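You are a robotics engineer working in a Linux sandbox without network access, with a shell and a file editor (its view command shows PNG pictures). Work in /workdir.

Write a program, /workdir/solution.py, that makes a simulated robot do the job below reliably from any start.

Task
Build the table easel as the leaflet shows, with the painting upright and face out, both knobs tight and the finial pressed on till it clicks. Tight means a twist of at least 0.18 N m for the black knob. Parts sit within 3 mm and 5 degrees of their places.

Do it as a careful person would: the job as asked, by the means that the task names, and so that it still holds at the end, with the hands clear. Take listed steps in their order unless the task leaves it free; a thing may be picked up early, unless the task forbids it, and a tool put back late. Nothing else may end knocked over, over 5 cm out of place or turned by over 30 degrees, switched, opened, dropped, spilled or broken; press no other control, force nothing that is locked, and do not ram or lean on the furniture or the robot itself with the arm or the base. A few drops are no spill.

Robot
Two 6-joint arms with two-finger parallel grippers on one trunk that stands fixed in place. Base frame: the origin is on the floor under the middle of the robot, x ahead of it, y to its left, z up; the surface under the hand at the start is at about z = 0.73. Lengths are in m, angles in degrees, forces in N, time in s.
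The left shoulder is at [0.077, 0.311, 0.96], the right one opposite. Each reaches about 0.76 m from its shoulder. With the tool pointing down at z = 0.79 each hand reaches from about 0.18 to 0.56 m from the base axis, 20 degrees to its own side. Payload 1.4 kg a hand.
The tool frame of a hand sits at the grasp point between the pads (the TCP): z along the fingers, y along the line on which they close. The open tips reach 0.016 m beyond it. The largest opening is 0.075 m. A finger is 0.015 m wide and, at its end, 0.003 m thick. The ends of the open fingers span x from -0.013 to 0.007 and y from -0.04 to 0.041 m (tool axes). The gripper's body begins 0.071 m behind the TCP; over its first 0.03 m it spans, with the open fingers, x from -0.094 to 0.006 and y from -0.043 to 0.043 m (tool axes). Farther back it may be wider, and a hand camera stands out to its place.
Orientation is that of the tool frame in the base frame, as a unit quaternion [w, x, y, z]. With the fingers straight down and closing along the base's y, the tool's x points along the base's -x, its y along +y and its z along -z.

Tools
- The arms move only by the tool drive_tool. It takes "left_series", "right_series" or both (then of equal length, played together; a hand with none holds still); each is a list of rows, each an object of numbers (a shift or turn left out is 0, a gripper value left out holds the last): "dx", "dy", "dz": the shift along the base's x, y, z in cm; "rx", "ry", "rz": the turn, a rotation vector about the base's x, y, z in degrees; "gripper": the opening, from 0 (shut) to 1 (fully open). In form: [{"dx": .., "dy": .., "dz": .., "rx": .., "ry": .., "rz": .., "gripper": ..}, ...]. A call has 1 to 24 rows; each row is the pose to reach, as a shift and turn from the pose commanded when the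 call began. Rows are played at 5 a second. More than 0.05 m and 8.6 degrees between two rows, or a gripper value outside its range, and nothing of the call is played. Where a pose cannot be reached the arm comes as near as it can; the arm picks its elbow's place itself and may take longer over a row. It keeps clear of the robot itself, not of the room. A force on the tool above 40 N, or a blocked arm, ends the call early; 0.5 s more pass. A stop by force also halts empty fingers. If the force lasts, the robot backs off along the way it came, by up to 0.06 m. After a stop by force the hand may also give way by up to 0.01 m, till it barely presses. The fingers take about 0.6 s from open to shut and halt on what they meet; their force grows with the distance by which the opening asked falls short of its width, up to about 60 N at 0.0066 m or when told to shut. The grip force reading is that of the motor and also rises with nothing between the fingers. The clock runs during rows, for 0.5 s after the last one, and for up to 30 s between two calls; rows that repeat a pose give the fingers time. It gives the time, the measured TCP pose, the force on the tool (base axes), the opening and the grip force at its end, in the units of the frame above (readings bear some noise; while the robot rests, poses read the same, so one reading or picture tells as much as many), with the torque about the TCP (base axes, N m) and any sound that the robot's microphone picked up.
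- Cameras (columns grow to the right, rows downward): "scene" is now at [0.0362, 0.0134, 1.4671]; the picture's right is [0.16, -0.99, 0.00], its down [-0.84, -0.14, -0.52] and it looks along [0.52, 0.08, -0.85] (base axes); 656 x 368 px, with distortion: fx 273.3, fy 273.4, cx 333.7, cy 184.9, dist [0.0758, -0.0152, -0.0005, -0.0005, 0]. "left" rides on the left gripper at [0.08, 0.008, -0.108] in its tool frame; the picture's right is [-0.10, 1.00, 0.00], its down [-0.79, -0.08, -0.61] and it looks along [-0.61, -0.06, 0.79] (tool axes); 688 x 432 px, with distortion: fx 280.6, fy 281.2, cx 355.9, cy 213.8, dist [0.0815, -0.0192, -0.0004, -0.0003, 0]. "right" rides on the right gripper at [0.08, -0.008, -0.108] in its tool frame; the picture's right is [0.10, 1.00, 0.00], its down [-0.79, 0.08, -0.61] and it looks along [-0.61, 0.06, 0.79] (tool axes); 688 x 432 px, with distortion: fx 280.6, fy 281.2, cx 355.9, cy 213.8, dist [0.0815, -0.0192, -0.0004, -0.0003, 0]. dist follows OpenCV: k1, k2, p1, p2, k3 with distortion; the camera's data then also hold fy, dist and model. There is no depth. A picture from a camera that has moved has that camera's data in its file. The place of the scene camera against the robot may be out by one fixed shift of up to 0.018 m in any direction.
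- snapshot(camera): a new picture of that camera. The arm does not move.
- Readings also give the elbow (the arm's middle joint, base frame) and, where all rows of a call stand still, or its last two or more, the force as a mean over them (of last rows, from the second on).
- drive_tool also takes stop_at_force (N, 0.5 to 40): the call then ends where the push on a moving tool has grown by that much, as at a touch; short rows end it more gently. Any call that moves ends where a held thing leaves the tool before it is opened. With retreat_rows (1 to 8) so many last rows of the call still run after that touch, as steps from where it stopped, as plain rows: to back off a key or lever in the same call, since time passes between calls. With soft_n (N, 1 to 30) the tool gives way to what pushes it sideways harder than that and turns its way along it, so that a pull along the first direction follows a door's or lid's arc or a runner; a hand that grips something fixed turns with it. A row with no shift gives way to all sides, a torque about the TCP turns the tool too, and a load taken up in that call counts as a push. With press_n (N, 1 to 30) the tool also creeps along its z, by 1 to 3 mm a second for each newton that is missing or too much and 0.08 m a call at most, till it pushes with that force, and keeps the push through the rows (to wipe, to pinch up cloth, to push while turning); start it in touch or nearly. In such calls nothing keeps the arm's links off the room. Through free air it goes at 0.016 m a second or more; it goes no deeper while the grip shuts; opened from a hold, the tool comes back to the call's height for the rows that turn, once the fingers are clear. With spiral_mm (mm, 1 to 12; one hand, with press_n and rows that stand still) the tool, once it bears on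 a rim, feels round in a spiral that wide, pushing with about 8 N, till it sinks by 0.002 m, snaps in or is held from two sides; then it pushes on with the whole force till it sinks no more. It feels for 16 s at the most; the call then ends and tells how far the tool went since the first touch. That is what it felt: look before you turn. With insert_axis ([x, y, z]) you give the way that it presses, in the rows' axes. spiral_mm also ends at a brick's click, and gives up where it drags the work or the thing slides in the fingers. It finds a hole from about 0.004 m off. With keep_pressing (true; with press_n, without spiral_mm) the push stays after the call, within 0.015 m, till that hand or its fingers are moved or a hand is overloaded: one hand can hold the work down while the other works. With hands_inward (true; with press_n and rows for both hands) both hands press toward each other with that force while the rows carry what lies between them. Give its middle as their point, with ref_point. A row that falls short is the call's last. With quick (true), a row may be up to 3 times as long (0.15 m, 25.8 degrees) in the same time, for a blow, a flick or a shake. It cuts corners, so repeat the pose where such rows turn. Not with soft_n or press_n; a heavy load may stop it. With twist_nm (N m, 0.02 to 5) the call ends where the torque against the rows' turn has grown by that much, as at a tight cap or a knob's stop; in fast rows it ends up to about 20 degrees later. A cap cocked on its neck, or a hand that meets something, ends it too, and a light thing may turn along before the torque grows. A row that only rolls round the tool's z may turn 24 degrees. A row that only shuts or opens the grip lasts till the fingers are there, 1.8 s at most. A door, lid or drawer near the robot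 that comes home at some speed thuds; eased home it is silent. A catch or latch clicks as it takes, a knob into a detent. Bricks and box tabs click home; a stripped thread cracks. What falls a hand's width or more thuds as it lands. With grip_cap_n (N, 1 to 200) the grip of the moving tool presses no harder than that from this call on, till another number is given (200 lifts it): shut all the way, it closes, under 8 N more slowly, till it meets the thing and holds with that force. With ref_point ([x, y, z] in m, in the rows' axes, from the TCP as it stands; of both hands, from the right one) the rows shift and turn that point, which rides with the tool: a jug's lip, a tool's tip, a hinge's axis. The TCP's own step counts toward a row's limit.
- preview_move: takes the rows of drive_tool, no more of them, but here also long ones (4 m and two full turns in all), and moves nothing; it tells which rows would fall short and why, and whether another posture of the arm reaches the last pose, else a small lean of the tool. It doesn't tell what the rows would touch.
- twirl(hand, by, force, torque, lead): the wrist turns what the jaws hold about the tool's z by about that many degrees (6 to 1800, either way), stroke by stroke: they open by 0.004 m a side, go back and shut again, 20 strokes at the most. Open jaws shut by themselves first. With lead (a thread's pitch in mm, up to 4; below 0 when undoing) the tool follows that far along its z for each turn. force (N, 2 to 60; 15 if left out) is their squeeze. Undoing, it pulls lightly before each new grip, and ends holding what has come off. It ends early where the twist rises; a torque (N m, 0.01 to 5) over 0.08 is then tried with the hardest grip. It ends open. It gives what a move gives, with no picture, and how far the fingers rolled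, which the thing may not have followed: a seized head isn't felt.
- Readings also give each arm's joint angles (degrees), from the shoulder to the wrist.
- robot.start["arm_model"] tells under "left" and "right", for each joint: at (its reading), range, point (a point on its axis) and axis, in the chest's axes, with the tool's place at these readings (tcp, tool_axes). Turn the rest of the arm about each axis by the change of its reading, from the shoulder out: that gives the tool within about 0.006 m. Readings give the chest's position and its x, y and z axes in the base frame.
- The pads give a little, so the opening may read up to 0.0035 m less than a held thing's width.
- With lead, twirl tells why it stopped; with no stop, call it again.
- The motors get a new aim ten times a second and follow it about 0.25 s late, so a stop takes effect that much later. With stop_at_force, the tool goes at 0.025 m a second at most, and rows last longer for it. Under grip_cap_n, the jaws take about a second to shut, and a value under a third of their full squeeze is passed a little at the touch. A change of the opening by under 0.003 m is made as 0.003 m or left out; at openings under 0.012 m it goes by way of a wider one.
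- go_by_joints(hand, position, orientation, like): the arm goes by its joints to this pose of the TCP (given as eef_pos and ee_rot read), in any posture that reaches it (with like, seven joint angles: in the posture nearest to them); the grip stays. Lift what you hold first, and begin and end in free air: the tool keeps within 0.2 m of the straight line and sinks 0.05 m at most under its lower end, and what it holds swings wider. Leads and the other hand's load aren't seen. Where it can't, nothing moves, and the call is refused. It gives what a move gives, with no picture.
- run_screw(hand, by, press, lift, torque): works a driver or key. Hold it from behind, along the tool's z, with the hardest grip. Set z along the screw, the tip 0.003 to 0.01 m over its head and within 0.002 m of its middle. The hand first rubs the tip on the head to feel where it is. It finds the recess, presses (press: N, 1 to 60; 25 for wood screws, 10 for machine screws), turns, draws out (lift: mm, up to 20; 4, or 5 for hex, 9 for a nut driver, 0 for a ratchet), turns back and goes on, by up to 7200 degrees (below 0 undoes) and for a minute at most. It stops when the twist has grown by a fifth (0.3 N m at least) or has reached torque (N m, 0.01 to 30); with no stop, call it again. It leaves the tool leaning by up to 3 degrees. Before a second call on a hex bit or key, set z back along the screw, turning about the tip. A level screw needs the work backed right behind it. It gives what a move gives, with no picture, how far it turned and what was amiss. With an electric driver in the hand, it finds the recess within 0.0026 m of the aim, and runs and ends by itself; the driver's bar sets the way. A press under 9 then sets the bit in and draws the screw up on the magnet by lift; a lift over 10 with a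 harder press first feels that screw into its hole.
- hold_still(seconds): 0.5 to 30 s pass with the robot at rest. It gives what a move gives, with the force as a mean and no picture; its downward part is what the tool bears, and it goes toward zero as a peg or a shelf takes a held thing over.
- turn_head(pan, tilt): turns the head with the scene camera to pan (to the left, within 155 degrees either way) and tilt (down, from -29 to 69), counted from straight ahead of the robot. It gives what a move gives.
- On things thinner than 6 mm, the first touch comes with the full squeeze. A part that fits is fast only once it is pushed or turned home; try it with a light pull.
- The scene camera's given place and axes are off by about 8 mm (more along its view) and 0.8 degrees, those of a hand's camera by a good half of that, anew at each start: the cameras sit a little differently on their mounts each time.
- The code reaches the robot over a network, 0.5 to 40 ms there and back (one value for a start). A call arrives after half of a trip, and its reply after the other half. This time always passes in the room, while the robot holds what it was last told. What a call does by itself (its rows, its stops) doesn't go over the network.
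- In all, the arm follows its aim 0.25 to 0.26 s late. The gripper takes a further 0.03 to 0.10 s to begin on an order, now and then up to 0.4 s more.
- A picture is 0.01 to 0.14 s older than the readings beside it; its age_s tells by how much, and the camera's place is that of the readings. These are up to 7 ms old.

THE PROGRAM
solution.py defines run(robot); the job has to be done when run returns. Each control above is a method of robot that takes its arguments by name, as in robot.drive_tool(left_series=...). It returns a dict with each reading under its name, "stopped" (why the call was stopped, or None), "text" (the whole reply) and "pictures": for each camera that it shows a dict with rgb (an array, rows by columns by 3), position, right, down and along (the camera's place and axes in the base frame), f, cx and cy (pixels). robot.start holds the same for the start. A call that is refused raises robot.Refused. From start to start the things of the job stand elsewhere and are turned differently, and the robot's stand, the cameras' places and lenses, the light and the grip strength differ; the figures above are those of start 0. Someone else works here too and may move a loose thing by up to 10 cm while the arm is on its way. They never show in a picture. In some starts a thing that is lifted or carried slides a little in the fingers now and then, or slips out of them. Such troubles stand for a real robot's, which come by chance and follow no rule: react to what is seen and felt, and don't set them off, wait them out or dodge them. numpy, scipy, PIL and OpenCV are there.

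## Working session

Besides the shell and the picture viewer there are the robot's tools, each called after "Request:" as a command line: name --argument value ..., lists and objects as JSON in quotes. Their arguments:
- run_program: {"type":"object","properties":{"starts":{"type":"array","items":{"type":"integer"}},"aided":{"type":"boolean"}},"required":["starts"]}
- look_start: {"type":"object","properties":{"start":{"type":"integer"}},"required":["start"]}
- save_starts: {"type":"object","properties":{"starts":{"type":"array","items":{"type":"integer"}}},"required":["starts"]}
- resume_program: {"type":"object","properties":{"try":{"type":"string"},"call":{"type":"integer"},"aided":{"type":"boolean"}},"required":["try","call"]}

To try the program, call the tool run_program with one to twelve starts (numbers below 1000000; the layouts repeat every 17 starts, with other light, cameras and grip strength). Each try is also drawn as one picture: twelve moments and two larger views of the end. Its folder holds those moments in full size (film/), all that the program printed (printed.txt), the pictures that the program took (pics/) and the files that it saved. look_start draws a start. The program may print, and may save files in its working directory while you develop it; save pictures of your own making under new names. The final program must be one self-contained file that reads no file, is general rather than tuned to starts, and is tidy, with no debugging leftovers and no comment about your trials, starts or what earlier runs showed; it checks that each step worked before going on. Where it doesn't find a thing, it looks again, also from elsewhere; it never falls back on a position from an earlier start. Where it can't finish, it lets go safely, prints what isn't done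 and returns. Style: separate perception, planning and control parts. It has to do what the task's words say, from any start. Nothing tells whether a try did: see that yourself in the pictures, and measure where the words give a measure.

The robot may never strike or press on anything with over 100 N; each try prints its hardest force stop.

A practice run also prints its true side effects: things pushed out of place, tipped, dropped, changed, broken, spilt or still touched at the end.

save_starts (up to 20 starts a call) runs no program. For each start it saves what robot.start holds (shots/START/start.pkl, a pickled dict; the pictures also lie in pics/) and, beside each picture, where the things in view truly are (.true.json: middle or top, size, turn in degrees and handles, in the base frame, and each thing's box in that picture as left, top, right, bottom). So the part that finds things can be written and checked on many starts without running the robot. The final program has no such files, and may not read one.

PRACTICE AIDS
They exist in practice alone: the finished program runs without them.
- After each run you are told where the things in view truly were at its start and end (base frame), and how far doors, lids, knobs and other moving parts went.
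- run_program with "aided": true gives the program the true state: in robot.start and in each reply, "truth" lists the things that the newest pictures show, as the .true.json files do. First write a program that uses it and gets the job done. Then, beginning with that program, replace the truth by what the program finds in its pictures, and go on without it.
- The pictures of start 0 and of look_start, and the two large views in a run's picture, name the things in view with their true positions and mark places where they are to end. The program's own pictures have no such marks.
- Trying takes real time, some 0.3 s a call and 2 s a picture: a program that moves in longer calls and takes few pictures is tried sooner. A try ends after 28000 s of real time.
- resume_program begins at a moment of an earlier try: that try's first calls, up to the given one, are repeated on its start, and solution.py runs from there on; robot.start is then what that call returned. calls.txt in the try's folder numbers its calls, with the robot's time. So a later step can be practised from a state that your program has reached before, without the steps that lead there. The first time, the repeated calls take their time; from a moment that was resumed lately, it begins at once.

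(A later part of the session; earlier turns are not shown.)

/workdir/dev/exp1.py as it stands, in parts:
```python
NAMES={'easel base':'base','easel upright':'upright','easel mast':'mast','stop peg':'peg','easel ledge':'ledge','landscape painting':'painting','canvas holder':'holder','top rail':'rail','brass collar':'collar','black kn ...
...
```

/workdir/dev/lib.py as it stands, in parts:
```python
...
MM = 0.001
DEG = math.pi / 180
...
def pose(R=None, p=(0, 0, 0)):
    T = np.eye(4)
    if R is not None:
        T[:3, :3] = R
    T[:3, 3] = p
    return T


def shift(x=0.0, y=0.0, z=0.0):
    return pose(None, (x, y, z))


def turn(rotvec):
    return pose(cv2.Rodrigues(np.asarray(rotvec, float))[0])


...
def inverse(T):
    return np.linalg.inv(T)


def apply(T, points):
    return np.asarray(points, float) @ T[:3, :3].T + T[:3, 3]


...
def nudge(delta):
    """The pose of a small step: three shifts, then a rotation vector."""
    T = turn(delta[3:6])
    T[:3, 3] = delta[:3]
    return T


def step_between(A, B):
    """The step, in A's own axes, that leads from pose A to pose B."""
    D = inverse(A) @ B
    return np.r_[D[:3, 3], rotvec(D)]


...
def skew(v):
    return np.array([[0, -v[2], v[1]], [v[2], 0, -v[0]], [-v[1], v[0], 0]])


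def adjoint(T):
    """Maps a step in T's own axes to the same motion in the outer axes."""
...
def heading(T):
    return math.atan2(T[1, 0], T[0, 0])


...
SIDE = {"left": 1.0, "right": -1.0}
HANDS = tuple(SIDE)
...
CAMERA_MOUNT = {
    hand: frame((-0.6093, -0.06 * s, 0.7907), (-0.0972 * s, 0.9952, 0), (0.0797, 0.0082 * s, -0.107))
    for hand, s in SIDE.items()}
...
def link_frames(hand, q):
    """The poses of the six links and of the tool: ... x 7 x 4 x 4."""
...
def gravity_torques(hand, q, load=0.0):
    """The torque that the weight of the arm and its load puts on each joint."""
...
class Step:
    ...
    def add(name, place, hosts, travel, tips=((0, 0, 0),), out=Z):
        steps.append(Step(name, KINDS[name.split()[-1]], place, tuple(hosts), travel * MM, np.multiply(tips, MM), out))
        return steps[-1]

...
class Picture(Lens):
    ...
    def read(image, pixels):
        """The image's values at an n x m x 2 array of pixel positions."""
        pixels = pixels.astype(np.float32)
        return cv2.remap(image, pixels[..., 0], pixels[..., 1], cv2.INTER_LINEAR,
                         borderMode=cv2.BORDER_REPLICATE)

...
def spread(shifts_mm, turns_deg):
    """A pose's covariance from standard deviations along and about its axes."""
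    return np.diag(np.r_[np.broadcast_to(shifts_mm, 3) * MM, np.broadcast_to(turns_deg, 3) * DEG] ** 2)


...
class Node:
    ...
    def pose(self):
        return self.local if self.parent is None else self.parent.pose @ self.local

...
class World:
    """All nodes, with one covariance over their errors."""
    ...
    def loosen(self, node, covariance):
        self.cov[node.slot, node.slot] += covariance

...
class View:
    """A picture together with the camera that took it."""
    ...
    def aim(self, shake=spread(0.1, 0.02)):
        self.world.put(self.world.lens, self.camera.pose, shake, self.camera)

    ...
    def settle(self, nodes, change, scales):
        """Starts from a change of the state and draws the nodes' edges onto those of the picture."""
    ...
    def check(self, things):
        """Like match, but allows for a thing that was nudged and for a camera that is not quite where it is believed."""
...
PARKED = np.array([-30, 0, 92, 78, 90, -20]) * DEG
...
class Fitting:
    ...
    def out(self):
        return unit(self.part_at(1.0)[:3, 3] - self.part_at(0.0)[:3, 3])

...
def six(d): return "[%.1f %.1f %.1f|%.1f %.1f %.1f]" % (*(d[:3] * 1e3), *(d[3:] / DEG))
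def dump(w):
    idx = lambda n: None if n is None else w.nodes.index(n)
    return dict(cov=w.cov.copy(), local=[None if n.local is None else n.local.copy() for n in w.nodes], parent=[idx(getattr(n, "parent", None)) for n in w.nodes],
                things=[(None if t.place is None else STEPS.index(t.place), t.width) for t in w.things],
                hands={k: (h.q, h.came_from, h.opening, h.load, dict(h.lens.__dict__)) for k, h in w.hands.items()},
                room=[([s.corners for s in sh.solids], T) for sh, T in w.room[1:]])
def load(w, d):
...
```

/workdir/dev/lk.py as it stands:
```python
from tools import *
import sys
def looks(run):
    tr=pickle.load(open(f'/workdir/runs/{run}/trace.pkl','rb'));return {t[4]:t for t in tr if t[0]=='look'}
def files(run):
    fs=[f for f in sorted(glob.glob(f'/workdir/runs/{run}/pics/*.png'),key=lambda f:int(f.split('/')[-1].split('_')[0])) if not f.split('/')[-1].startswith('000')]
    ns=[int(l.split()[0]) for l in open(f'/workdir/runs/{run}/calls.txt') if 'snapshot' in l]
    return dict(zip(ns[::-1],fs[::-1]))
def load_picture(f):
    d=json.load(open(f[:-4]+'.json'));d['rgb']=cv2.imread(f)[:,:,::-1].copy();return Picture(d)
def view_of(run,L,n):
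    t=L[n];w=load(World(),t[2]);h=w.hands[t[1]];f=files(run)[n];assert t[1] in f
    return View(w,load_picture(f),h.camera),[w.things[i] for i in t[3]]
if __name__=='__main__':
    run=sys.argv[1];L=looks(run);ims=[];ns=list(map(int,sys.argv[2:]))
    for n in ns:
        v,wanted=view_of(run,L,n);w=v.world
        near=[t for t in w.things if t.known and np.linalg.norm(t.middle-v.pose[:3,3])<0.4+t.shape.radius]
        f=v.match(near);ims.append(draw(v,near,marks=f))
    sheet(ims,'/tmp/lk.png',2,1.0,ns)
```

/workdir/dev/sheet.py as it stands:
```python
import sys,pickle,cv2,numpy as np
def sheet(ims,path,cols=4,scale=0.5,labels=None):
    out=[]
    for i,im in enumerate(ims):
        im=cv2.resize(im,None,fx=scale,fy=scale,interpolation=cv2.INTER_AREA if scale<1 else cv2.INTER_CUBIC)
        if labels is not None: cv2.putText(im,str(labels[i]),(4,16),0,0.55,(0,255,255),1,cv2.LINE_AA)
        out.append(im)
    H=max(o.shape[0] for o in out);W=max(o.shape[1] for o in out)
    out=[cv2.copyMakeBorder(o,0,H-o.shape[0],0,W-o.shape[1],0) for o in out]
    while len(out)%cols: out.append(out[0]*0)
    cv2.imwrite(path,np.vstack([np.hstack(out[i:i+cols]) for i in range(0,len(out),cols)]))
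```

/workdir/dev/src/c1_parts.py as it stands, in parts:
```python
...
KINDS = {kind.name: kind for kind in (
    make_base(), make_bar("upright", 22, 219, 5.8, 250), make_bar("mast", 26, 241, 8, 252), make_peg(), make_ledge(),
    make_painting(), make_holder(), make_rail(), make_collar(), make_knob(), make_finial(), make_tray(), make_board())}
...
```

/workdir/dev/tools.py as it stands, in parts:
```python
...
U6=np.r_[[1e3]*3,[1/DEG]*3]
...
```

```bash
cd /workdir/dev && cat > ba0.py <<'EOF'
# per look: free camera pose against each big thing, with information
from lk import *
run=sys.argv[1];L=looks(run);F=files(run);out=[]
for n in sorted(L):
    t=L[n];w=load(World(),t[2]);h=w.hands[t[1]];v=View(w,load_picture(F[n]),h.camera)
    v.aim(spread(4,1.0))
    for x in w.things:
        if x.parent is None: w.loosen(x,0.3*x.surprises)
    near=[x for x in w.things if x.known and x.holder is None and np.linalg.norm(x.middle-v.pose[:3,3])<0.4+x.shape.radius]
    f=v.check(near);good=[x for x in f if f[x]]
    rec=[]
    if good:
        fit=v.settle(good,np.zeros(len(w.cov)),(1,))
        for k,x in enumerate(good):
            rec.append((w.things.index(x),x.kind.name,x.place is not None,inverse(v.pose)@x.pose,fit.information[6*k:6*k+6,6*k:6*k+6],fit.amount[x],x.pose))
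    out.append(dict(n=n,hand=t[1],q=h.q,came=h.came_from,load=h.load,rec=rec,cam=h.camera.local))
    print(n,t[1],[(r[1],int(r[5])) for r in rec],[x.kind.name for x in f if not f[x]],flush=True)
pickle.dump(out,open(f'ba_{run}.pkl','wb'))
EOF
(python ba0.py 017_start4 > /tmp/ba17.txt &  python ba0.py 015_start0 > /tmp/ba15.txt; wait); cut -c1-170 /tmp/ba17.txt | head -130
```

```text
2 left [('ledge', 105), ('rail', 63), ('mast', 39), ('tray', 26), ('upright', 20)] []
4 left [('ledge', 97), ('rail', 57), ('tray', 47), ('mast', 39)] []
6 left [('base', 94), ('upright', 67), ('rail', 58), ('upright', 50), ('tray', 33), ('mast', 40), ('ledge', 14)] []
8 left [('base', 62), ('upright', 56), ('upright', 49), ('tray', 45), ('rail', 44), ('mast', 39), ('ledge', 12)] []
11 right [('board', 42), ('base', 41), ('painting', 31), ('peg', 21), ('peg', 15), ('holder', 16), ('knob', 11), ('collar', 4)] ['finial']
13 right [('base', 79), ('holder', 43), ('board', 37), ('collar', 22), ('finial', 17), ('peg', 16), ('peg', 14), ('knob', 14), ('painting', 15), ('knob', 12), ('collar', 
15 right [('board', 23), ('upright', 22), ('peg', 20), ('tray', 19), ('knob', 11), ('peg', 7)] ['base']
17 right [('upright', 33), ('tray', 24), ('holder', 22), ('peg', 21), ('board', 22), ('upright', 22), ('peg', 20), ('collar', 18), ('mast', 15), ('painting', 6), ('finial
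21 right [('upright', 24), ('tray', 18), ('upright', 13), ('mast', 11)] ['base']
28 left [('base', 123), ('board', 25), ('peg', 9), ('knob', 9), ('peg', 7), ('holder', 5)] []
30 left [('base', 120), ('board', 16), ('peg', 10), ('knob', 8), ('peg', 8)] []
35 left [] []
37 left [('board', 14), ('peg', 13), ('painting', 11), ('peg', 9)] []
42 left [('base', 129), ('board', 20), ('peg', 12), ('knob', 10), ('peg', 9)] []
45 right [('base', 133), ('tray', 9)] []
47 right [('base', 137), ('tray', 9)] []
52 right [('tray', 5)] []
54 right [('upright', 45), ('upright', 43), ('holder', 33), ('tray', 32), ('rail', 31), ('mast', 30), ('board', 16), ('ledge', 6)] ['finial']
59 right [('base', 134), ('upright', 42), ('upright', 40), ('holder', 34), ('rail', 31), ('tray', 30), ('mast', 30), ('board', 15), ('ledge', 9)] ['finial']
62 left [('ledge', 71), ('rail', 63), ('upright', 43), ('mast', 41), ('upright', 40), ('tray', 29), ('base', 9)] []
64 left [('rail', 66), ('ledge', 63), ('upright', 42), ('upright', 41), ('mast', 32), ('tray', 29), ('base', 5)] []
69 left [('rail', 68), ('ledge', 65), ('upright', 44), ('upright', 42), ('tray', 27), ('base', 5)] []
73 left [] []
75 right [('base', 83), ('collar', 17), ('knob', 14), ('board', 10), ('tray', 7)] []
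78 right [('base', 85), ('tray', 34), ('upright', 33), ('upright', 34)] []
81 right [('base', 78), ('tray', 34), ('upright', 33), ('upright', 31)] []
83 left [('base', 14)] []
84 right [('base', 78), ('tray', 33), ('upright', 29), ('upright', 27)] []
87 left [('mast', 41), ('base', 15)] []
88 right [('base', 78), ('mast', 38), ('upright', 33), ('tray', 32), ('upright', 29)] []
92 left [('base', 69), ('upright', 58), ('rail', 47), ('tray', 45), ('upright', 41), ('board', 14)] []
94 left [('base', 64), ('upright', 57), ('tray', 45), ('upright', 43), ('rail', 35), ('board', 12)] []
99 left [('base', 67), ('upright', 45), ('rail', 40), ('tray', 34), ('board', 13)] []
102 left [('mast', 38)] []
104 right [('base', 81), ('mast', 30), ('holder', 5), ('board', 5)] ['finial']
106 right [('base', 39), ('board', 22), ('mast', 18), ('holder', 18), ('peg', 17), ('peg', 11)] []
109 left [('mast', 38)] []
110 right [('base', 34), ('board', 22), ('mast', 19), ('peg', 17), ('holder', 16), ('peg', 11)] []
114 left [('mast', 38)] []
115 right [('base', 32), ('board', 22), ('mast', 20), ('peg', 17), ('holder', 16), ('peg', 11)] []
119 left [('mast', 38)] []
120 right [('base', 32), ('board', 22), ('mast', 19), ('peg', 17), ('holder', 16), ('peg', 11)] []
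124 left [('mast', 38)] []
125 right [('base', 31), ('board', 22), ('mast', 19), ('peg', 17), ('holder', 16), ('peg', 11)] []
127 left [('mast', 35), ('base', 15), ('finial', 6)] []
128 right [('base', 31), ('board', 22), ('mast', 19), ('peg', 17), ('holder', 16), ('peg', 11)] []
131 left [('upright', 59), ('mast', 36), ('base', 14)] []
132 right [('upright', 48), ('base', 33), ('board', 22), ('mast', 20), ('peg', 17), ('holder', 16), ('peg', 11)] []
135 left [('rail', 73), ('upright', 58), ('tray', 50), ('base', 37), ('ledge', 22), ('board', 8)] []
137 left [('rail', 71), ('upright', 56), ('tray', 50), ('base', 31), ('ledge', 15), ('board', 6)] []
144 left [('rail', 72), ('tray', 50), ('base', 33), ('ledge', 17), ('board', 7)] []
148 left [('upright', 50), ('mast', 41)] []
150 right [('base', 83), ('mast', 20), ('upright', 14), ('tray', 12)] []
153 left [('upright', 51), ('mast', 41)] []
154 right [('base', 76), ('mast', 20), ('upright', 14), ('tray', 6)] []
158 left [('upright', 50), ('mast', 42)] []
159 right [('base', 77), ('mast', 20), ('upright', 14), ('tray', 6)] []
163 left [('upright', 52), ('mast', 40)] []
164 right [('base', 73), ('mast', 20), ('upright', 14), ('tray', 6)] []
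168 left [('upright', 52), ('mast', 40)] []
169 right [('base', 69), ('mast', 20), ('upright', 14), ('tray', 5)] []
171 left [('upright', 55), ('mast', 39), ('base', 8)] []
172 right [('base', 64), ('mast', 20), ('upright', 14)] []
175 left [('upright', 77), ('upright', 64), ('mast', 39), ('base', 5)] []
176 right [('base', 71), ('upright', 43), ('mast', 20), ('upright', 14), ('tray', 12)] []
180 left [('painting', 40), ('board', 35), ('upright', 35), ('base', 28), ('knob', 24), ('peg', 12), ('peg', 11), ('mast', 11), ('knob', 9), ('holder', 9), ('collar', 6)]
182 left [('painting', 40), ('board', 34), ('upright', 33), ('base', 26), ('peg', 12), ('peg', 10), ('knob', 7), ('finial', 12), ('collar', 6), ('mast', 5)] ['knob', 'col
189 left [('painting', 41), ('board', 36), ('upright', 35), ('knob', 28), ('base', 23), ('collar', 20), ('peg', 15), ('knob', 8), ('holder', 9), ('collar', 8)] ['finial']
193 left [('base', 96), ('board', 30), ('upright', 23), ('mast', 14), ('upright', 9)] []
195 right [('upright', 69), ('base', 45), ('mast', 44), ('tray', 17), ('peg', 9), ('knob', 5)] []
198 left [('base', 104), ('board', 31), ('upright', 23), ('mast', 15), ('finial', 14), ('upright', 12)] []
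200 left [('base', 99), ('board', 30), ('upright', 24), ('holder', 21), ('mast', 16), ('upright', 12), ('knob', 7)] ['finial']
201 right [('upright', 67), ('base', 44), ('mast', 44), ('tray', 11), ('peg', 9)] []
203 right [('base', 37), ('tray', 33), ('upright', 22), ('board', 8)] []
205 left [('base', 98), ('board', 30), ('upright', 24), ('holder', 22), ('mast', 16), ('finial', 15), ('upright', 12), ('knob', 8)] []
206 right [('base', 39), ('tray', 33), ('upright', 23), ('board', 8), ('mast', 6)] []
208 right [('base', 63), ('mast', 36), ('upright', 36), ('upright', 30), ('board', 18), ('finial', 14), ('holder', 13)] []
211 right [('base', 52), ('upright', 41), ('holder', 19), ('board', 20), ('mast', 11), ('tray', 9)] ['finial']
213 right [('base', 51), ('upright', 34), ('holder', 22), ('board', 21), ('mast', 11), ('tray', 9)] ['finial']
215 right [('base', 60), ('upright', 59), ('tray', 34), ('upright', 32), ('mast', 33)] []
218 left [('base', 100), ('board', 33), ('upright', 29), ('mast', 24), ('upright', 21), ('peg', 6)] []
219 right [('base', 60), ('upright', 58), ('tray', 33), ('mast', 33), ('upright', 33), ('peg', 6)] []
223 right [('painting', 28), ('peg', 24), ('collar', 22), ('board', 22), ('knob', 11), ('base', 8), ('holder', 15), ('collar', 8)] ['finial']
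225 right [('peg', 27), ('collar', 20), ('painting', 21), ('board', 20), ('knob', 11), ('base', 6), ('collar', 7)] ['finial']
232 right [('collar', 21), ('painting', 22), ('board', 20), ('knob', 12), ('base', 8), ('collar', 7)] []
237 left [('base', 55), ('upright', 45), ('upright', 31), ('board', 22), ('mast', 21), ('peg', 6)] []
240 left [('base', 77), ('upright', 38), ('upright', 29), ('mast', 21), ('peg', 16), ('tray', 13)] []
243 left [('base', 59), ('upright', 48), ('upright', 35), ('mast', 25), ('board', 13), ('knob', 10), ('peg', 6)] []
246 right [('base', 69), ('upright', 46), ('tray', 32), ('mast', 22), ('rail', 13), ('upright', 9)] []
247 left [('base', 59), ('upright', 37), ('upright', 35), ('mast', 25), ('board', 13), ('knob', 10), ('peg', 6)] []
249 right [('base', 76), ('upright', 47), ('mast', 23), ('tray', 30), ('upright', 21), ('rail', 12)] []
250 left [('base', 59), ('upright', 42), ('upright', 35), ('mast', 25), ('board', 13), ('knob', 10), ('peg', 6)] []
253 left [('base', 56), ('upright', 40), ('upright', 27), ('board', 24), ('mast', 20), ('tray', 8), ('peg', 9)] []
255 left [('base', 58), ('upright', 39), ('upright', 33), ('mast', 25), ('board', 22), ('tray', 5)] []
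257 left [('base', 90), ('upright', 34), ('mast', 29), ('upright', 22), ('peg', 12), ('tray', 9)] []
259 right [('base', 75), ('upright', 41), ('mast', 34), ('upright', 10), ('tray', 18), ('rail', 6)] []
260 left [('base', 83), ('upright', 28), ('mast', 29), ('upright', 22), ('peg', 12), ('tray', 8)] []
262 left [('base', 63), ('mast', 33), ('upright', 33), ('upright', 26), ('peg', 8)] []
264 right [('base', 72), ('upright', 41), ('mast', 23), ('rail', 16), ('tray', 27), ('upright', 20)] []
265 left [('base', 63), ('mast', 33), ('upright', 32), ('upright', 25), ('peg', 8)] []
267 right [('base', 76), ('upright', 41), ('mast', 23), ('tray', 28), ('upright', 20), ('rail', 13)] []
268 left [('base', 63), ('mast', 33), ('upright', 32), ('upright', 25), ('peg', 8)] []
270 left [('base', 61), ('upright', 55), ('upright', 27), ('mast', 24), ('board', 18), ('tray', 9), ('peg', 7)] []
272 right [('base', 81), ('upright', 40), ('mast', 22), ('upright', 20), ('rail', 14), ('tray', 23)] []
273 left [('base', 60), ('upright', 56), ('upright', 30), ('mast', 23), ('board', 18), ('tray', 9), ('peg', 7)] []
275 left [('base', 72), ('upright', 57), ('upright', 29), ('board', 23), ('mast', 18), ('peg', 5)] []
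277 right [('base', 78), ('upright', 48), ('mast', 35), ('upright', 20), ('rail', 15), ('tray', 22)] []
278 left [('base', 78), ('upright', 58), ('upright', 29), ('board', 23), ('mast', 18), ('peg', 5)] []
281 left [('base', 90), ('mast', 28), ('upright', 26), ('upright', 25), ('board', 14), ('peg', 10)] []
```

```bash
cd /workdir/dev && cat > ba1.py <<'EOF'
from tools import *
import sys
def load_run(run):
    D=pickle.load(open(f'ba_{run}.pkl','rb'));ep={};poses=[];obs=[]
    for i,l in enumerate(D):
        for idx,name,placed,Zr,info,amt,T in l['rec']:
            if name in('finial','peg','collar','knob','holder') : continue
            k=ep.get(idx)
            if k is None or np.linalg.norm(poses[k][:3,3]-T[:3,3])>0.02: k=ep[idx]=len(poses);poses.append(T)
            obs.append((i,k,Zr,info,name))
    return D,poses,obs
BL=dict(off=(6,2*DEG),bend=(6,0.4*DEG),grav=(6,0.15*DEG),back=(6,0.1*DEG),mount=(6,np.r_[[5*MM]*3,[.5*DEG]*3]),root=(6,np.r_[[4*MM]*3,[.7*DEG]*3]),scale=(6,1*DEG),
  sin=(6,.5*DEG),cos=(6,.5*DEG),sin2=(6,.3*DEG),cos2=(6,.3*DEG),len=(6,2*MM),flex=(6,.1*DEG))
def cam(h,l,p):
    q=l['q'];tq=gravity_torques(h,q,l['load']);g=lambda k:p.get(k,np.zeros(6))
    qq=q+g('off')+g('bend')*tq+g('grav')*np.tanh(tq/0.04)+g('back')*l['came']+g('scale')*(q-PARKED)+g('sin')*np.sin(q)+g('cos')*np.cos(q)+g('sin2')*np.sin(2*q)+g('cos2')*np.cos(2*q)
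    F=link_frames(h,qq);T=F[6].copy();ln=g('len')
    T[:3,3]+=F[1,:3,2]*ln[0]+F[2,:3,2]*ln[1]+F[3,:3,2]*ln[2]+F[0,:3,0]*ln[3]+F[0,:3,1]*ln[4]+F[3,:3,1]*ln[5]
    S=shift(0.06,0.3*SIDE[h],0.96)
    fl=g('flex');Rf=np.eye(4)
    if 'flex' in p:
        Rf=turn(fl[0]*tq[1]*F[0,:3,1]*np.array([1,0,0])+fl[1]*tq[1]*F[0,:3,1]*np.array([0,1,0]))
    return S@nudge(g('root'))@Rf@inverse(S)@T@CAMERA_MOUNT[h]@nudge(g('mount'))
def fit(D,poses,obs,blocks,st=0.7*MM,sr=0.15*DEG,show=False):
    poses=[T.copy() for T in poses];nb=6*len(blocks);NP=2*nb;NL=6*len(D);N=NP+NL+6*len(poses)
    x=np.zeros(NP);e=np.zeros((len(D),6));sd=np.tile(np.concatenate([np.broadcast_to(BL[b][1],6) for b in blocks]),2);se=np.r_[[st]*3,[sr]*3]
    P=lambda x,h:{b:x[HANDS.index(h)*nb+6*j:][:6] for j,b in enumerate(blocks)}
    for it in range(5):
        C=[cam(l['hand'],l,P(x,l['hand'])) for l in D]
        if it in(0,2):
            J=np.zeros((len(D),6,NP))
            for i,l in enumerate(D):
                o=HANDS.index(l['hand'])*nb
                for j in range(o,o+nb):
                    y=x.copy();y[j]+=1e-5;d=inverse(C[i])@cam(l['hand'],l,P(y,l['hand']));J[i,:,j]=np.r_[d[:3,3],d[2,1],d[0,2],d[1,0]]/1e-5
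        H=np.zeros((N,N));g=np.zeros(N)
        H[:NP,:NP]+=np.diag(1/sd**2);g[:NP]-=x/sd**2
        rw=1/(1+np.sum((e/se)**2,1)/12)
        ii=np.arange(NP,NP+NL);H[ii,ii]+=(rw[:,None]/se**2).ravel();g[ii]-=(rw[:,None]*e/se**2).ravel()
        ii=np.arange(NP+NL,N);H[ii,ii]+=1/0.02**2;chi=0
        for i,k,Zr,info,name in obs:
            rel=inverse(C[i]@nudge(e[i]))@poses[k];r=step_between(Zr,rel);A=-adjoint(inverse(rel))
            info=np.linalg.inv(np.eye(6)+info@spread(.3,.15))@info
            c=r@info@r;wt=1/(1+c/8) if it else 1/(1+c/2000);chi+=8*np.log(1+c/8)
            idx=np.r_[np.arange(NP),NP+6*i+np.arange(6),NP+NL+6*k+np.arange(6)];G=np.c_[A@J[i],A,np.eye(6)]
            H[np.ix_(idx,idx)]+=wt*G.T@info@G;g[idx]-=wt*G.T@info@r
        d=np.linalg.solve(H,g);x+=d[:NP];e+=d[NP:NP+NL].reshape(-1,6)
        poses=[T@nudge(v) for T,v in zip(poses,d[NP+NL:].reshape(-1,6))]
    print(blocks,'chi %.0f'%chi,'e %.0f'%np.sum((e/se)**2),'prior %.0f'%np.sum((x/sd)**2),'rms',e.std(0)*U6,flush=True)
    if show:
        for b in blocks:
            u=U6 if b in('mount','root') else 1e3 if b=='len' else 1/DEG
            print('  ',b,P(x,'left')[b]*u,P(x,'right')[b]*u)
    return e
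if __name__=='__main__':
    R=load_run(sys.argv[1]);B=['off','bend','grav','back','mount']
    e=fit(*R,B,show=True)
    for more in (['root'],['scale'],['len'],['sin','cos'],['sin','cos','sin2','cos2'],['flex']): fit(*R,B+more,show=True if len(more)==1 else False)
EOF
(python ba1.py 017_start4 > /tmp/b17.txt & python ba1.py 015_start0 > /tmp/b15.txt; wait); cat /tmp/b17.txt /tmp/b15.txt
```

```text
['off', 'bend', 'grav', 'back', 'mount'] chi 334 e 281 prior 28 rms [0.42 0.37 0.58 0.05 0.11 0.11]
   off [-2.34  0.57  0.56  0.91 -1.64 -2.02] [ 1.92  0.03  0.02 -2.78  0.49  1.59]
   bend [ 0.    0.03  0.    0.34  0.82 -0.  ] [-0.    0.06  0.01  0.21  0.3   0.02]
   grav [ 0.    0.    0.    0.06  0.01 -0.03] [-0.    0.    0.    0.12  0.12  0.08]
   back [-0.18 -0.11 -0.01 -0.08 -0.06 -0.05] [-0.18 -0.05 -0.04  0.   -0.08 -0.07]
   mount [ 2.16 -0.35  3.64 -0.26 -0.07  0.05] [ 1.2   1.86 -0.06  0.69  0.04  0.13]
['off', 'bend', 'grav', 'back', 'mount', 'root'] chi 324 e 272 prior 30 rms [0.45 0.33 0.56 0.04 0.11 0.11]
   off [-1.45  0.4   0.36  1.14 -1.65 -1.93] [ 1.31  0.89 -0.48 -2.9   0.5   1.74]
   bend [0.   0.04 0.   0.35 0.75 0.  ] [0.   0.03 0.03 0.38 0.48 0.01]
   grav [ 0.    0.    0.    0.07  0.04 -0.  ] [ 0.    0.01 -0.    0.08  0.13  0.08]
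   back [-0.17 -0.11 -0.01 -0.08 -0.08 -0.05] [-0.17 -0.04 -0.03  0.01 -0.07 -0.06]
   mount [ 1.92 -0.69  4.07 -0.24 -0.05  0.06] [1.29 1.16 0.71 0.72 0.03 0.13]
   root [ 3.83  1.52 -1.06  0.06 -0.21  0.18] [-3.45 -2.13  1.4   0.13 -0.38  0.16]
['off', 'bend', 'grav', 'back', 'mount', 'scale'] chi 332 e 244 prior 28 rms [0.4  0.33 0.54 0.04 0.11 0.1 ]
   off [-2.39  0.1   0.8   0.9  -1.63 -2.  ] [ 1.89  0.06  0.96 -3.21  0.51  1.69]
   bend [ 0.    0.06 -0.01  0.12  0.73 -0.  ] [-0.    0.05 -0.13 -0.13  0.36  0.02]
   grav [ 0.    0.    0.    0.07 -0.01 -0.03] [-0.    0.    0.01  0.1   0.12  0.08]
   back [-0.18 -0.11 -0.01 -0.08 -0.06 -0.05] [-0.18 -0.05 -0.03 -0.01 -0.07 -0.05]
   mount [ 2.12 -0.42  3.79 -0.26 -0.07  0.05] [ 1.1   2.07 -0.28  0.69  0.05  0.14]
   scale [ 0.11 -0.14 -0.07 -0.18 -0.07 -0.01] [ 0.08 -0.33 -0.66 -0.58  0.05 -0.05]
['off', 'bend', 'grav', 'back', 'mount', 'len'] chi 324 e 271 prior 28 rms [0.45 0.33 0.57 0.04 0.11 0.11]
   off [-2.09  0.59  0.27  0.93 -1.63 -1.88] [ 1.95  0.28  0.03 -2.82  0.5   1.72]
   bend [-0.    0.03  0.04  0.39  0.65 -0.  ] [ 0.    0.05 -0.04  0.39  0.3   0.01]
   grav [-0.    0.    0.    0.07  0.04 -0.01] [0.   0.   0.   0.09 0.12 0.09]
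   back [-0.17 -0.11 -0.03 -0.07 -0.07 -0.04] [-0.17 -0.05 -0.03  0.01 -0.06 -0.06]
   mount [ 2.04 -0.42  3.71 -0.24 -0.04  0.06] [ 1.2   1.91 -0.15  0.71  0.03  0.13]
   len [-0.15  0.48  0.07 -0.1   1.17  1.17] [-0.77 -1.36  0.49  0.49 -0.08 -0.08]
['off', 'bend', 'grav', 'back', 'mount', 'sin', 'cos'] chi 330 e 233 prior 31 rms [0.38 0.32 0.53 0.04 0.1  0.1 ]
['off', 'bend', 'grav', 'back', 'mount', 'sin', 'cos', 'sin2', 'cos2'] chi 329 e 220 prior 29 rms [0.37 0.31 0.51 0.05 0.1  0.1 ]
['off', 'bend', 'grav', 'back', 'mount', 'flex'] chi 334 e 279 prior 27 rms [0.4  0.38 0.58 0.05 0.11 0.11]
   off [-2.35  0.44  0.6   0.88 -1.64 -2.04] [ 1.94 -0.11 -0.06 -2.76  0.55  1.59]
   bend [-0.    0.02  0.    0.32  0.77 -0.  ] [-0.    0.07  0.03  0.2   0.3   0.01]
   grav [-0.    0.    0.    0.06  0.02 -0.02] [-0.   -0.   -0.    0.12  0.09  0.07]
   back [-0.18 -0.11 -0.   -0.08 -0.07 -0.05] [-0.18 -0.05 -0.04  0.   -0.08 -0.07]
   mount [ 2.14 -0.38  3.69 -0.27 -0.08  0.05] [ 1.12  1.88 -0.07  0.67  0.04  0.13]
   flex [ 0.02  0.01 -0.   -0.   -0.   -0.  ] [ 0.01 -0.02 -0.   -0.   -0.   -0.  ]
['off', 'bend', 'grav', 'back', 'mount'] chi 52 e 21 prior 24 rms [0.2  0.21 0.21 0.04 0.04 0.05]
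   off [ 0.31  0.74 -0.16  1.65  0.57 -0.89] [-0.15  0.52 -0.02  1.36 -0.68 -2.32]
   bend [-0.    0.02  0.02  0.35  0.33  0.01] [-0.    0.04  0.07  0.36  0.25 -0.01]
   grav [-0.    0.   -0.    0.2   0.24  0.04] [-0.    0.   -0.    0.12  0.05 -0.02]
   back [-0.17 -0.11 -0.02 -0.04 -0.03 -0.07] [-0.17 -0.1   0.   -0.04 -0.04 -0.06]
   mount [-1.8   1.72 -6.02 -0.04 -0.18 -0.02] [-0.94 -1.73 -0.98 -0.32 -0.32 -0.4 ]
['off', 'bend', 'grav', 'back', 'mount', 'root'] chi 50 e 19 prior 23 rms [0.2  0.2  0.19 0.04 0.05 0.04]
   off [ 0.21  0.42 -0.02  1.53  0.56 -0.98] [-0.15  0.46 -0.02  1.18 -0.73 -2.27]
   bend [ 0.    0.02  0.05  0.34  0.35 -0.  ] [ 0.    0.05  0.12  0.27  0.28 -0.01]
   grav [ 0.    0.   -0.    0.17  0.2  -0.  ] [ 0.    0.   -0.    0.13  0.08 -0.01]
   back [-0.17 -0.1  -0.02 -0.04 -0.03 -0.07] [-0.17 -0.1   0.01 -0.03 -0.03 -0.05]
   mount [-1.67  2.06 -6.33 -0.09 -0.23 -0.06] [-1.13 -1.32 -1.35 -0.3  -0.32 -0.4 ]
   root [ 0.2  -0.99 -0.11  0.12 -0.   -0.03] [-0.03  0.94  0.28 -0.06 -0.36 -0.02]
['off', 'bend', 'grav', 'back', 'mount', 'scale'] chi 50 e 17 prior 20 rms [0.19 0.2  0.2  0.04 0.04 0.04]
   off [ 0.47  0.59 -0.79  1.76  0.55 -0.95] [-0.44  0.26 -0.17  1.21 -0.71 -2.32]
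   bend [-0.    0.08  0.09  0.16  0.05  0.01] [ 0.    0.07  0.09  0.02  0.02 -0.02]
   grav [-0.    0.   -0.    0.22  0.07  0.05] [ 0.    0.   -0.    0.08 -0.05 -0.04]
   back [-0.17 -0.1  -0.03 -0.05 -0.02 -0.06] [-0.17 -0.1  -0.02 -0.04 -0.04 -0.03]
   mount [-1.63  1.74 -5.84 -0.12 -0.16 -0.01] [-0.88 -2.17 -0.65 -0.25 -0.33 -0.41]
   scale [-0.12 -0.39  0.21 -0.06 -0.44  0.03] [ 0.14 -0.12  0.16 -0.35 -0.26 -0.1 ]
['off', 'bend', 'grav', 'back', 'mount', 'len'] chi 51 e 20 prior 24 rms [0.19 0.2  0.2  0.04 0.04 0.05]
   off [ 0.25  0.68 -0.18  1.64  0.57 -0.92] [-0.2   0.62  0.31  1.29 -0.72 -2.39]
   bend [-0.    0.02  0.05  0.33  0.36  0.01] [-0.    0.03  0.02  0.31  0.22 -0.01]
   grav [-0.    0.   -0.    0.2   0.24  0.03] [-0.    0.    0.    0.11  0.05 -0.02]
   back [-0.17 -0.11 -0.02 -0.04 -0.03 -0.07] [-0.17 -0.1  -0.01 -0.04 -0.05 -0.06]
   mount [-1.68  1.76 -6.08 -0.05 -0.19 -0.03] [-0.94 -2.   -0.98 -0.33 -0.33 -0.42]
   len [ 0.53  0.2   0.08 -0.03 -0.06 -0.06] [ 0.65 -0.17 -0.37  0.71  0.24  0.24]
['off', 'bend', 'grav', 'back', 'mount', 'sin', 'cos'] chi 49 e 16 prior 21 rms [0.19 0.19 0.2  0.04 0.04 0.04]
['off', 'bend', 'grav', 'back', 'mount', 'sin', 'cos', 'sin2', 'cos2'] chi 48 e 15 prior 19 rms [0.18 0.18 0.2  0.04 0.03 0.04]
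['off', 'bend', 'grav', 'back', 'mount', 'flex'] chi 52 e 22 prior 24 rms [0.2  0.21 0.21 0.04 0.05 0.05]
   off [ 0.3   0.7  -0.16  1.65  0.58 -0.9 ] [-0.14  0.47 -0.06  1.34 -0.67 -2.31]
   bend [0.   0.02 0.03 0.35 0.32 0.01] [-0.    0.05  0.08  0.35  0.25 -0.01]
   grav [ 0.    0.   -0.    0.2   0.23  0.04] [-0.    0.   -0.    0.12  0.04 -0.03]
   back [-0.17 -0.11 -0.02 -0.04 -0.03 -0.07] [-0.17 -0.1  -0.   -0.04 -0.04 -0.06]
   mount [-1.8   1.72 -6.01 -0.04 -0.19 -0.03] [-0.96 -1.72 -1.04 -0.32 -0.31 -0.4 ]
   flex [0.01 0.   0.   0.   0.   0.  ] [ 0.   -0.01 -0.   -0.   -0.   -0.  ]
```

```bash
cd /workdir/dev && cat > ba2.py <<'EOF'
from ba1 import *
import ba1
run=sys.argv[1];D,poses,obs=load_run(run)
src=open('ba1.py').read()
exec(src[src.index('def fit'):src.index("if __name__")].replace('return e','return e,poses'))
e,poses=fit(D,poses,obs,['off','bend','grav','back','mount'],show=True)
tr=pickle.load(open(f'/workdir/runs/{run}/trace.pkl','rb'));TR={t[1]:t[2] for t in tr if t[0]=='truth'}
seen=set()
for i,k,Zr,info,name in obs:
    if k in seen or name in('tray','board'): continue
    c=apply(poses[k],KINDS[name].shape.middle);n=D[i]['n']
    cands=[x for x in TR.get(n,[]) if NAMES.get(x['name'])==name]
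    if not cands: continue
    seen.add(k);x=min(cands,key=lambda x:np.linalg.norm(c-x['centre']))
    print(n,name,(c*1e3).round(),((c-x['centre'])*1e3).round(1),'yaw %.1f'%(heading(poses[k])/DEG),x['yaw'])
for l,v in zip(D,e): 
    if np.abs(v*U6/np.r_[1,1,1,.2,.2,.2]).max()>1.3: print(l['n'],l['hand'],six(v),(l['q']/DEG).round())
EOF
python ba2.py 017_start4; python ba2.py 015_start0; sed -n 1,12p ../runs/017_start4/printed.txt | cut -c1-200
```

```text
['off', 'bend', 'grav', 'back', 'mount'] chi 334 e 281 prior 28 rms [0.42 0.37 0.58 0.05 0.11 0.11]
   off [-2.34  0.57  0.56  0.91 -1.64 -2.02] [ 1.92  0.03  0.02 -2.78  0.49  1.59]
   bend [ 0.    0.03  0.    0.34  0.82 -0.  ] [-0.    0.06  0.01  0.21  0.3   0.02]
   grav [ 0.    0.    0.    0.06  0.01 -0.03] [-0.    0.    0.    0.12  0.12  0.08]
   back [-0.18 -0.11 -0.01 -0.08 -0.06 -0.05] [-0.18 -0.05 -0.04  0.   -0.08 -0.07]
   mount [ 2.16 -0.35  3.64 -0.26 -0.07  0.05] [ 1.2   1.86 -0.06  0.69  0.04  0.13]
2 ledge [480. 411. 747.] [-13.5  13.3  -6.8] yaw -6.1 -8.0
2 rail [514. 331. 743.] [-11.   14.5  -7.7] yaw -2.8 -5.0
2 mast [517. 268. 744.] [-9.3 14.1 -7.5] yaw -92.8 -95.0
2 upright [513. 212. 744.] [-6.8 14.3 -7.5] yaw -92.8 -95.0
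6 base [476. -21. 749.] [ 1.4 12.7 -7.3] yaw -71.9 -74.0
6 upright [511. 158. 745.] [-5.4 14.3 -7.2] yaw -92.8 -95.0
11 painting [ 547. -396.  783.] [14.3 13.1 -7.5] yaw -178.8 180.0
28 base [521.   2. 748.] [ 0.2 13.4 -7.8] yaw -70.7 -73.0
42 base [326. -34. 752.] [ 1.8  8.4 -4.1] yaw -113.3 -115.0
59 base [413.  11. 750.] [-1.3 10.8 -5.7] yaw -178.8 179.0
87 mast [415. -14. 862.] [ 2.1 11.5 -8.3] yaw -178.5 179.0
131 upright [481. -12. 863.] [ 2.2 13.5 -6.4] yaw -178.7 179.0
175 upright [349. -15. 865.] [ 2.2  8.8 -4.2] yaw -178.7 179.0
11 right [-0.4 -0.1 1.9|-0.1 -0.0 0.1] [ -5.  22. 113.  25.  80.  13.]
21 right [-3.6 -2.8 -4.9|-0.1 -0.9 1.0] [ 18.  74.  35.  83.  44. -89.]
['off', 'bend', 'grav', 'back', 'mount'] chi 52 e 21 prior 24 rms [0.2  0.21 0.21 0.04 0.04 0.05]
   off [ 0.31  0.74 -0.16  1.65  0.57 -0.89] [-0.15  0.52 -0.02  1.36 -0.68 -2.32]
   bend [-0.    0.02  0.02  0.35  0.33  0.01] [-0.    0.04  0.07  0.36  0.25 -0.01]
   grav [-0.    0.   -0.    0.2   0.24  0.04] [-0.    0.   -0.    0.12  0.05 -0.02]
   back [-0.17 -0.11 -0.02 -0.04 -0.03 -0.07] [-0.17 -0.1   0.   -0.04 -0.04 -0.06]
   mount [-1.8   1.72 -6.02 -0.04 -0.18 -0.02] [-0.94 -1.73 -0.98 -0.32 -0.32 -0.4 ]
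109 rail [519. 420. 745.] [-10.3   1.5  -6.4] yaw -1.0 -1.0
109 upright [522. 300. 745.] [-10.4   1.1  -6.9] yaw -91.0 -91.0
109 ledge [529. 521. 747.] [-9.7  2.4 -7.2] yaw 25.6 26.0
124 upright [543. 264. 745.] [-10.4   1.1  -7.2] yaw -88.7 -89.0
134 painting [ 523. -310.  782.] [-10.   -0.6  -8.5] yaw 179.7 180.0
136 base [365.  49. 751.] [-11.2   0.6  -4.7] yaw -159.8 -160.0
146 upright [438.  48. 863.] [-8.5 -0.1 -5.7] yaw -159.6 -160.0
146 mast [376.  25. 866.] [-8.4 -0.1 -4.5] yaw -159.8 -160.0
169 upright [313.   2. 866.] [-8.6 -0.8 -3.3] yaw -159.9 -160.0
   2.4   look left #2 5 bad: [] []
   6.4   look left #4 4 bad: [] []
   9.6   look left #6 7 bad: [] []
  12.4   look left #8 7 bad: [] []
  15.9 [[-0.81  0.19 -0.87  1.43 -1.76 -2.41]
 [ 0.    0.03  0.01  0.42  0.1   0.18]
 [ 0.    0.    0.    0.15  0.14  0.01]
 [-0.12 -0.07  0.01 -0.06 -0.08 -0.04]
 [-0.01  0.   -0.   -0.01  0.03 -0.02]]
  18.7   look right #11 8 bad: ['finial'] []
  23.3   look right #13 10 bad: ['finial'] []
  26.7   look right #15 5 bad: ['base', 'peg'] []
```

```bash
cd /workdir/dev && cat > ba3.py <<'EOF'
from ba1 import *
run=sys.argv[1];D,poses,obs=load_run(run)
obs=[o for o in obs if not (run.startswith('017') and D[o[0]]['n']==21)]
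tr=pickle.load(open(f'/workdir/runs/{run}/trace.pkl','rb'));TR={t[1]:t[2] for t in tr if t[0]=='truth'}
TRU={}
for i,k,Zr,info,name in obs:
    if k in TRU or name in('tray','board'): continue
    c=apply(poses[k],KINDS[name].shape.middle);n=D[i]['n']
    cands=[x for x in TR.get(n,[]) if NAMES.get(x['name'])==name]
    if cands: TRU[k]=(np.array(min(cands,key=lambda x:np.linalg.norm(c-x['centre']))['centre']),KINDS[name].shape.middle,name)
src=open('ba1.py').read()
s=src[src.index('def fit'):src.index("if __name__")].replace('return e','return e,poses')
s=s.replace("        d=np.linalg.solve(H,g)","""        ct=0
        for k,(c,m,name) in TRU.items() if USE else ():
            r=apply(poses[k],m)-c;G=poses[k][:3,:3]@np.c_[np.eye(3),-skew(m)];idx=NP+NL+6*k+np.arange(6);wt=1/(1.0*MM)**2/(1+(it>1)*r@r/(2*MM)**2)
            H[np.ix_(idx,idx)]+=wt*G.T@G;g[idx]-=wt*G.T@r;ct+=r@r*1e6
        d=np.linalg.solve(H,g)""").replace("'chi %.0f'%chi","'chi %.0f'%chi,'truth %.0f'%ct")
exec(s)
B=['off','bend','grav','back','mount']
USE=False;fit(D,poses,obs,B,show=True)
USE=True;e,ps=fit(D,poses,obs,B,show=True)
for k,(c,m,name) in TRU.items(): print(name,((apply(ps[k],m)-c)*1e3).round(1),end='; ')
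print()
for more in (['root'],['scale'],['len']): fit(D,poses,obs,B+more,show=True)
EOF
(python ba3.py 017_start4 > /tmp/b17.txt & python ba3.py 015_start0 > /tmp/b15.txt; wait); cat /tmp/b17.txt /tmp/b15.txt
```

```text
['off', 'bend', 'grav', 'back', 'mount'] chi 325 truth 0 e 109 prior 28 rms [0.24 0.25 0.34 0.05 0.07 0.06]
   off [-2.34  0.6   0.56  0.89 -1.65 -2.02] [ 1.93  0.06 -0.01 -2.78  0.5   1.59]
   bend [ 0.    0.03  0.    0.34  0.82 -0.  ] [0.   0.05 0.01 0.21 0.31 0.02]
   grav [ 0.    0.    0.    0.06  0.01 -0.03] [ 0.    0.   -0.    0.12  0.12  0.09]
   back [-0.18 -0.11 -0.01 -0.08 -0.06 -0.05] [-0.19 -0.05 -0.04  0.   -0.08 -0.07]
   mount [ 2.16 -0.35  3.63 -0.26 -0.07  0.05] [1.22 1.83 0.01 0.69 0.04 0.13]
['off', 'bend', 'grav', 'back', 'mount'] chi 348 truth 1305 e 139 prior 28 rms [0.31 0.3  0.4  0.05 0.07 0.07]
   off [-2.1   0.03  0.33  1.37 -1.65 -1.96] [ 1.72 -0.83  0.5  -2.56  0.55  1.54]
   bend [-0.    0.06 -0.02  0.35  0.71 -0.  ] [-0.    0.08 -0.02  0.18  0.23  0.02]
   grav [-0.    0.    0.    0.08  0.03 -0.01] [-0.   -0.    0.    0.11  0.14  0.08]
   back [-0.18 -0.11 -0.01 -0.08 -0.08 -0.05] [-0.19 -0.06 -0.04 -0.01 -0.08 -0.07]
   mount [ 1.96 -0.36  4.02 -0.24 -0.07  0.05] [ 1.2   2.41 -0.54  0.69  0.05  0.13]
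ledge [-12.2  10.9  -4. ]; rail [-9.9 11.9 -4.7]; mast [-8.4 11.5 -4.5]; upright [-6.2 11.7 -4.4]; base [ 1.2 10.1 -4.1]; upright [-5.  11.8 -4.2]; painting [12.8 10.5 -3.8]; base [ 0.1 10.5 -4.4]; base [ 1.7  6.1 -0.8]; base [-1.3  8.5 -2.7]; mast [ 1.8  9.2 -5. ]; upright [ 1.9 11.1 -3.3]; upright [ 1.9  6.8 -1.3]; 
['off', 'bend', 'grav', 'back', 'mount', 'root'] chi 319 truth 12 e 75 prior 45 rms [0.2  0.19 0.27 0.04 0.06 0.05]
   off [-0.34  0.36  0.36  1.16 -1.65 -1.93] [ 0.2   0.81 -0.44 -2.88  0.51  1.74]
   bend [-0.    0.04 -0.    0.35  0.75  0.  ] [-0.    0.03  0.03  0.38  0.49  0.01]
   grav [-0.    0.    0.    0.07  0.04 -0.  ] [-0.    0.   -0.    0.08  0.13  0.08]
   back [-0.18 -0.11 -0.01 -0.09 -0.08 -0.05] [-0.17 -0.05 -0.03  0.01 -0.07 -0.05]
   mount [ 1.92 -0.68  4.07 -0.24 -0.05  0.06] [1.31 1.18 0.73 0.72 0.03 0.13]
   root [ 7.09  1.72  0.44  0.04 -0.76  0.04] [-13.3   -1.57   2.8    0.1   -0.93   0.03]
['off', 'bend', 'grav', 'back', 'mount', 'scale'] chi 365 truth 369 e 176 prior 39 rms [0.34 0.37 0.39 0.06 0.08 0.08]
   off [-1.19 -0.85 -0.68  2.21 -1.65 -1.92] [ 0.8  -0.91  3.03 -3.65  0.65  1.64]
   bend [ 0.    0.22 -0.04  0.35  0.64  0.02] [ 0.    0.02 -0.3  -0.42  0.31  0.06]
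   grav [ 0.   -0.   -0.    0.06  0.05  0.05] [ 0.   -0.01  0.02  0.11  0.13  0.18]
   back [-0.18 -0.11 -0.01 -0.08 -0.08 -0.05] [-0.19 -0.07 -0.04 -0.04 -0.07 -0.08]
   mount [ 1.85 -0.09  4.18 -0.21 -0.06  0.06] [ 0.94  2.96 -1.07  0.71  0.07  0.16]
   scale [-0.3  -0.7   0.44  0.09 -0.01  0.02] [ 0.45 -0.39 -1.38 -1.    0.18 -0.05]
['off', 'bend', 'grav', 'back', 'mount', 'len'] chi 359 truth 309 e 212 prior 36 rms [0.49 0.41 0.52 0.04 0.08 0.06]
   off [-1.31  0.08  0.25  1.45 -1.62 -1.91] [ 1.13 -0.86  0.72 -2.32  0.53  1.67]
   bend [ 0.    0.04  0.01  0.38  0.56 -0.01] [ 0.    0.1  -0.17  0.39  0.07  0.03]
   grav [ 0.    0.    0.    0.04  0.1  -0.02] [ 0.   -0.    0.    0.09  0.18  0.12]
   back [-0.18 -0.11 -0.02 -0.08 -0.1  -0.04] [-0.18 -0.06 -0.05 -0.01 -0.04 -0.06]
   mount [ 2.03 -0.7   4.29 -0.24 -0.06  0.05] [ 0.87  4.26 -2.39  0.72  0.04  0.14]
   len [ 1.5  -0.69 -0.63  3.39  0.48  0.48] [-1.66 -3.27  2.05 -1.86  0.35  0.35]
['off', 'bend', 'grav', 'back', 'mount'] chi 52 truth 0 e 21 prior 24 rms [0.2  0.21 0.21 0.04 0.04 0.05]
   off [ 0.31  0.74 -0.16  1.65  0.57 -0.89] [-0.15  0.52 -0.02  1.36 -0.68 -2.32]
   bend [-0.    0.02  0.02  0.35  0.33  0.01] [-0.    0.04  0.07  0.36  0.25 -0.01]
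   grav [-0.    0.   -0.    0.2   0.24  0.04] [-0.    0.   -0.    0.12  0.05 -0.02]
   back [-0.17 -0.11 -0.02 -0.04 -0.03 -0.07] [-0.17 -0.1   0.   -0.04 -0.04 -0.06]
   mount [-1.8   1.72 -6.02 -0.04 -0.18 -0.02] [-0.94 -1.73 -0.98 -0.32 -0.32 -0.4 ]
['off', 'bend', 'grav', 'back', 'mount'] chi 68 truth 300 e 45 prior 26 rms [0.32 0.34 0.35 0.06 0.06 0.05]
   off [ 0.3   0.65 -0.48  2.13  0.69 -1.04] [-0.4   0.37  0.2   1.71 -0.6  -2.51]
   bend [-0.    0.03 -0.06  0.62  0.27  0.01] [-0.    0.02 -0.05  0.5   0.03 -0.02]
   grav [-0.    0.   -0.    0.07  0.16  0.06] [-0.    0.    0.    0.13  0.   -0.03]
   back [-0.17 -0.11 -0.04 -0.04 -0.03 -0.08] [-0.18 -0.12  0.01 -0.04 -0.07 -0.09]
   mount [-2.    2.03 -6.   -0.07 -0.27 -0.07] [-0.63 -2.07 -0.99 -0.34 -0.33 -0.44]
rail [-6.2  0.9 -3. ]; upright [-6.6  0.4 -3.3]; ledge [-1.   0.9 -0.2]; upright [-6.8  0.4 -3.4]; painting [-8.2 -2.  -4.3]; base [-8.3 -0.3 -1.8]; upright [-6.2 -1.  -2.3]; mast [-6.2 -0.9 -1.4]; upright [-6.4 -1.4 -0.6]; 
['off', 'bend', 'grav', 'back', 'mount', 'root'] chi 50 truth 4 e 20 prior 32 rms [0.22 0.2  0.2  0.04 0.05 0.04]
   off [ 0.2   0.45 -0.03  1.5   0.56 -0.98] [-0.17  0.44  0.    1.23 -0.72 -2.3 ]
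   bend [-0.    0.02  0.06  0.34  0.36 -0.  ] [ 0.    0.05  0.1   0.29  0.25 -0.01]
   grav [-0.    0.   -0.    0.16  0.2  -0.  ] [ 0.    0.    0.    0.13  0.07 -0.02]
   back [-0.17 -0.11 -0.02 -0.04 -0.03 -0.07] [-0.17 -0.1   0.01 -0.03 -0.04 -0.05]
   mount [-1.67  2.16 -6.4  -0.09 -0.23 -0.06] [-1.09 -1.41 -1.22 -0.31 -0.32 -0.4 ]
   root [ 7.37 -0.91 -1.3  -0.05 -0.74 -0.02] [ 6.89  1.12  0.61 -0.23 -1.05 -0.02]
['off', 'bend', 'grav', 'back', 'mount', 'scale'] chi 79 truth 115 e 47 prior 23 rms [0.36 0.38 0.28 0.06 0.06 0.05]
   off [ 0.72  0.12 -1.99  2.29  0.69 -1.14] [-0.74 -0.11 -0.21  1.67 -0.55 -2.62]
   bend [ 0.    0.17  0.09 -0.02  0.09  0.  ] [-0.    0.09 -0.05 -0.04 -0.12 -0.03]
   grav [ 0.    0.   -0.01  0.01  0.    0.04] [-0.   -0.   -0.    0.06 -0.08 -0.09]
   back [-0.15 -0.09 -0.04 -0.04 -0.   -0.04] [-0.17 -0.12 -0.02 -0.04 -0.08 -0.07]
   mount [-1.63  2.73 -6.47 -0.16 -0.29 -0.09] [-0.33 -2.74 -0.09 -0.29 -0.3  -0.43]
   scale [-0.47 -0.77  0.45 -0.43 -0.42 -0.05] [ 0.09 -0.59  0.07 -0.75 -0.07 -0.13]
['off', 'bend', 'grav', 'back', 'mount', 'len'] chi 66 truth 170 e 54 prior 30 rms [0.47 0.33 0.25 0.06 0.08 0.05]
   off [ 0.29  1.   -0.71  1.92  0.66 -1.16] [-0.59  0.51  0.49  1.72 -0.66 -2.61]
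   bend [-0.   -0.01  0.07  0.44  0.4  -0.01] [ 0.    0.01 -0.11  0.42  0.02 -0.01]
   grav [-0.    0.01 -0.    0.05  0.18 -0.01] [ 0.    0.    0.    0.11  0.   -0.02]
   back [-0.19 -0.1  -0.03 -0.05 -0.04 -0.08] [-0.18 -0.1  -0.   -0.04 -0.07 -0.09]
   mount [-1.64  1.32 -5.38 -0.11 -0.28 -0.08] [-0.26 -2.73 -0.29 -0.34 -0.35 -0.47]
   len [ 1.87 -0.08 -1.92  1.92  0.21  0.21] [ 0.29 -0.53 -2.16  2.08  0.01  0.01]
```

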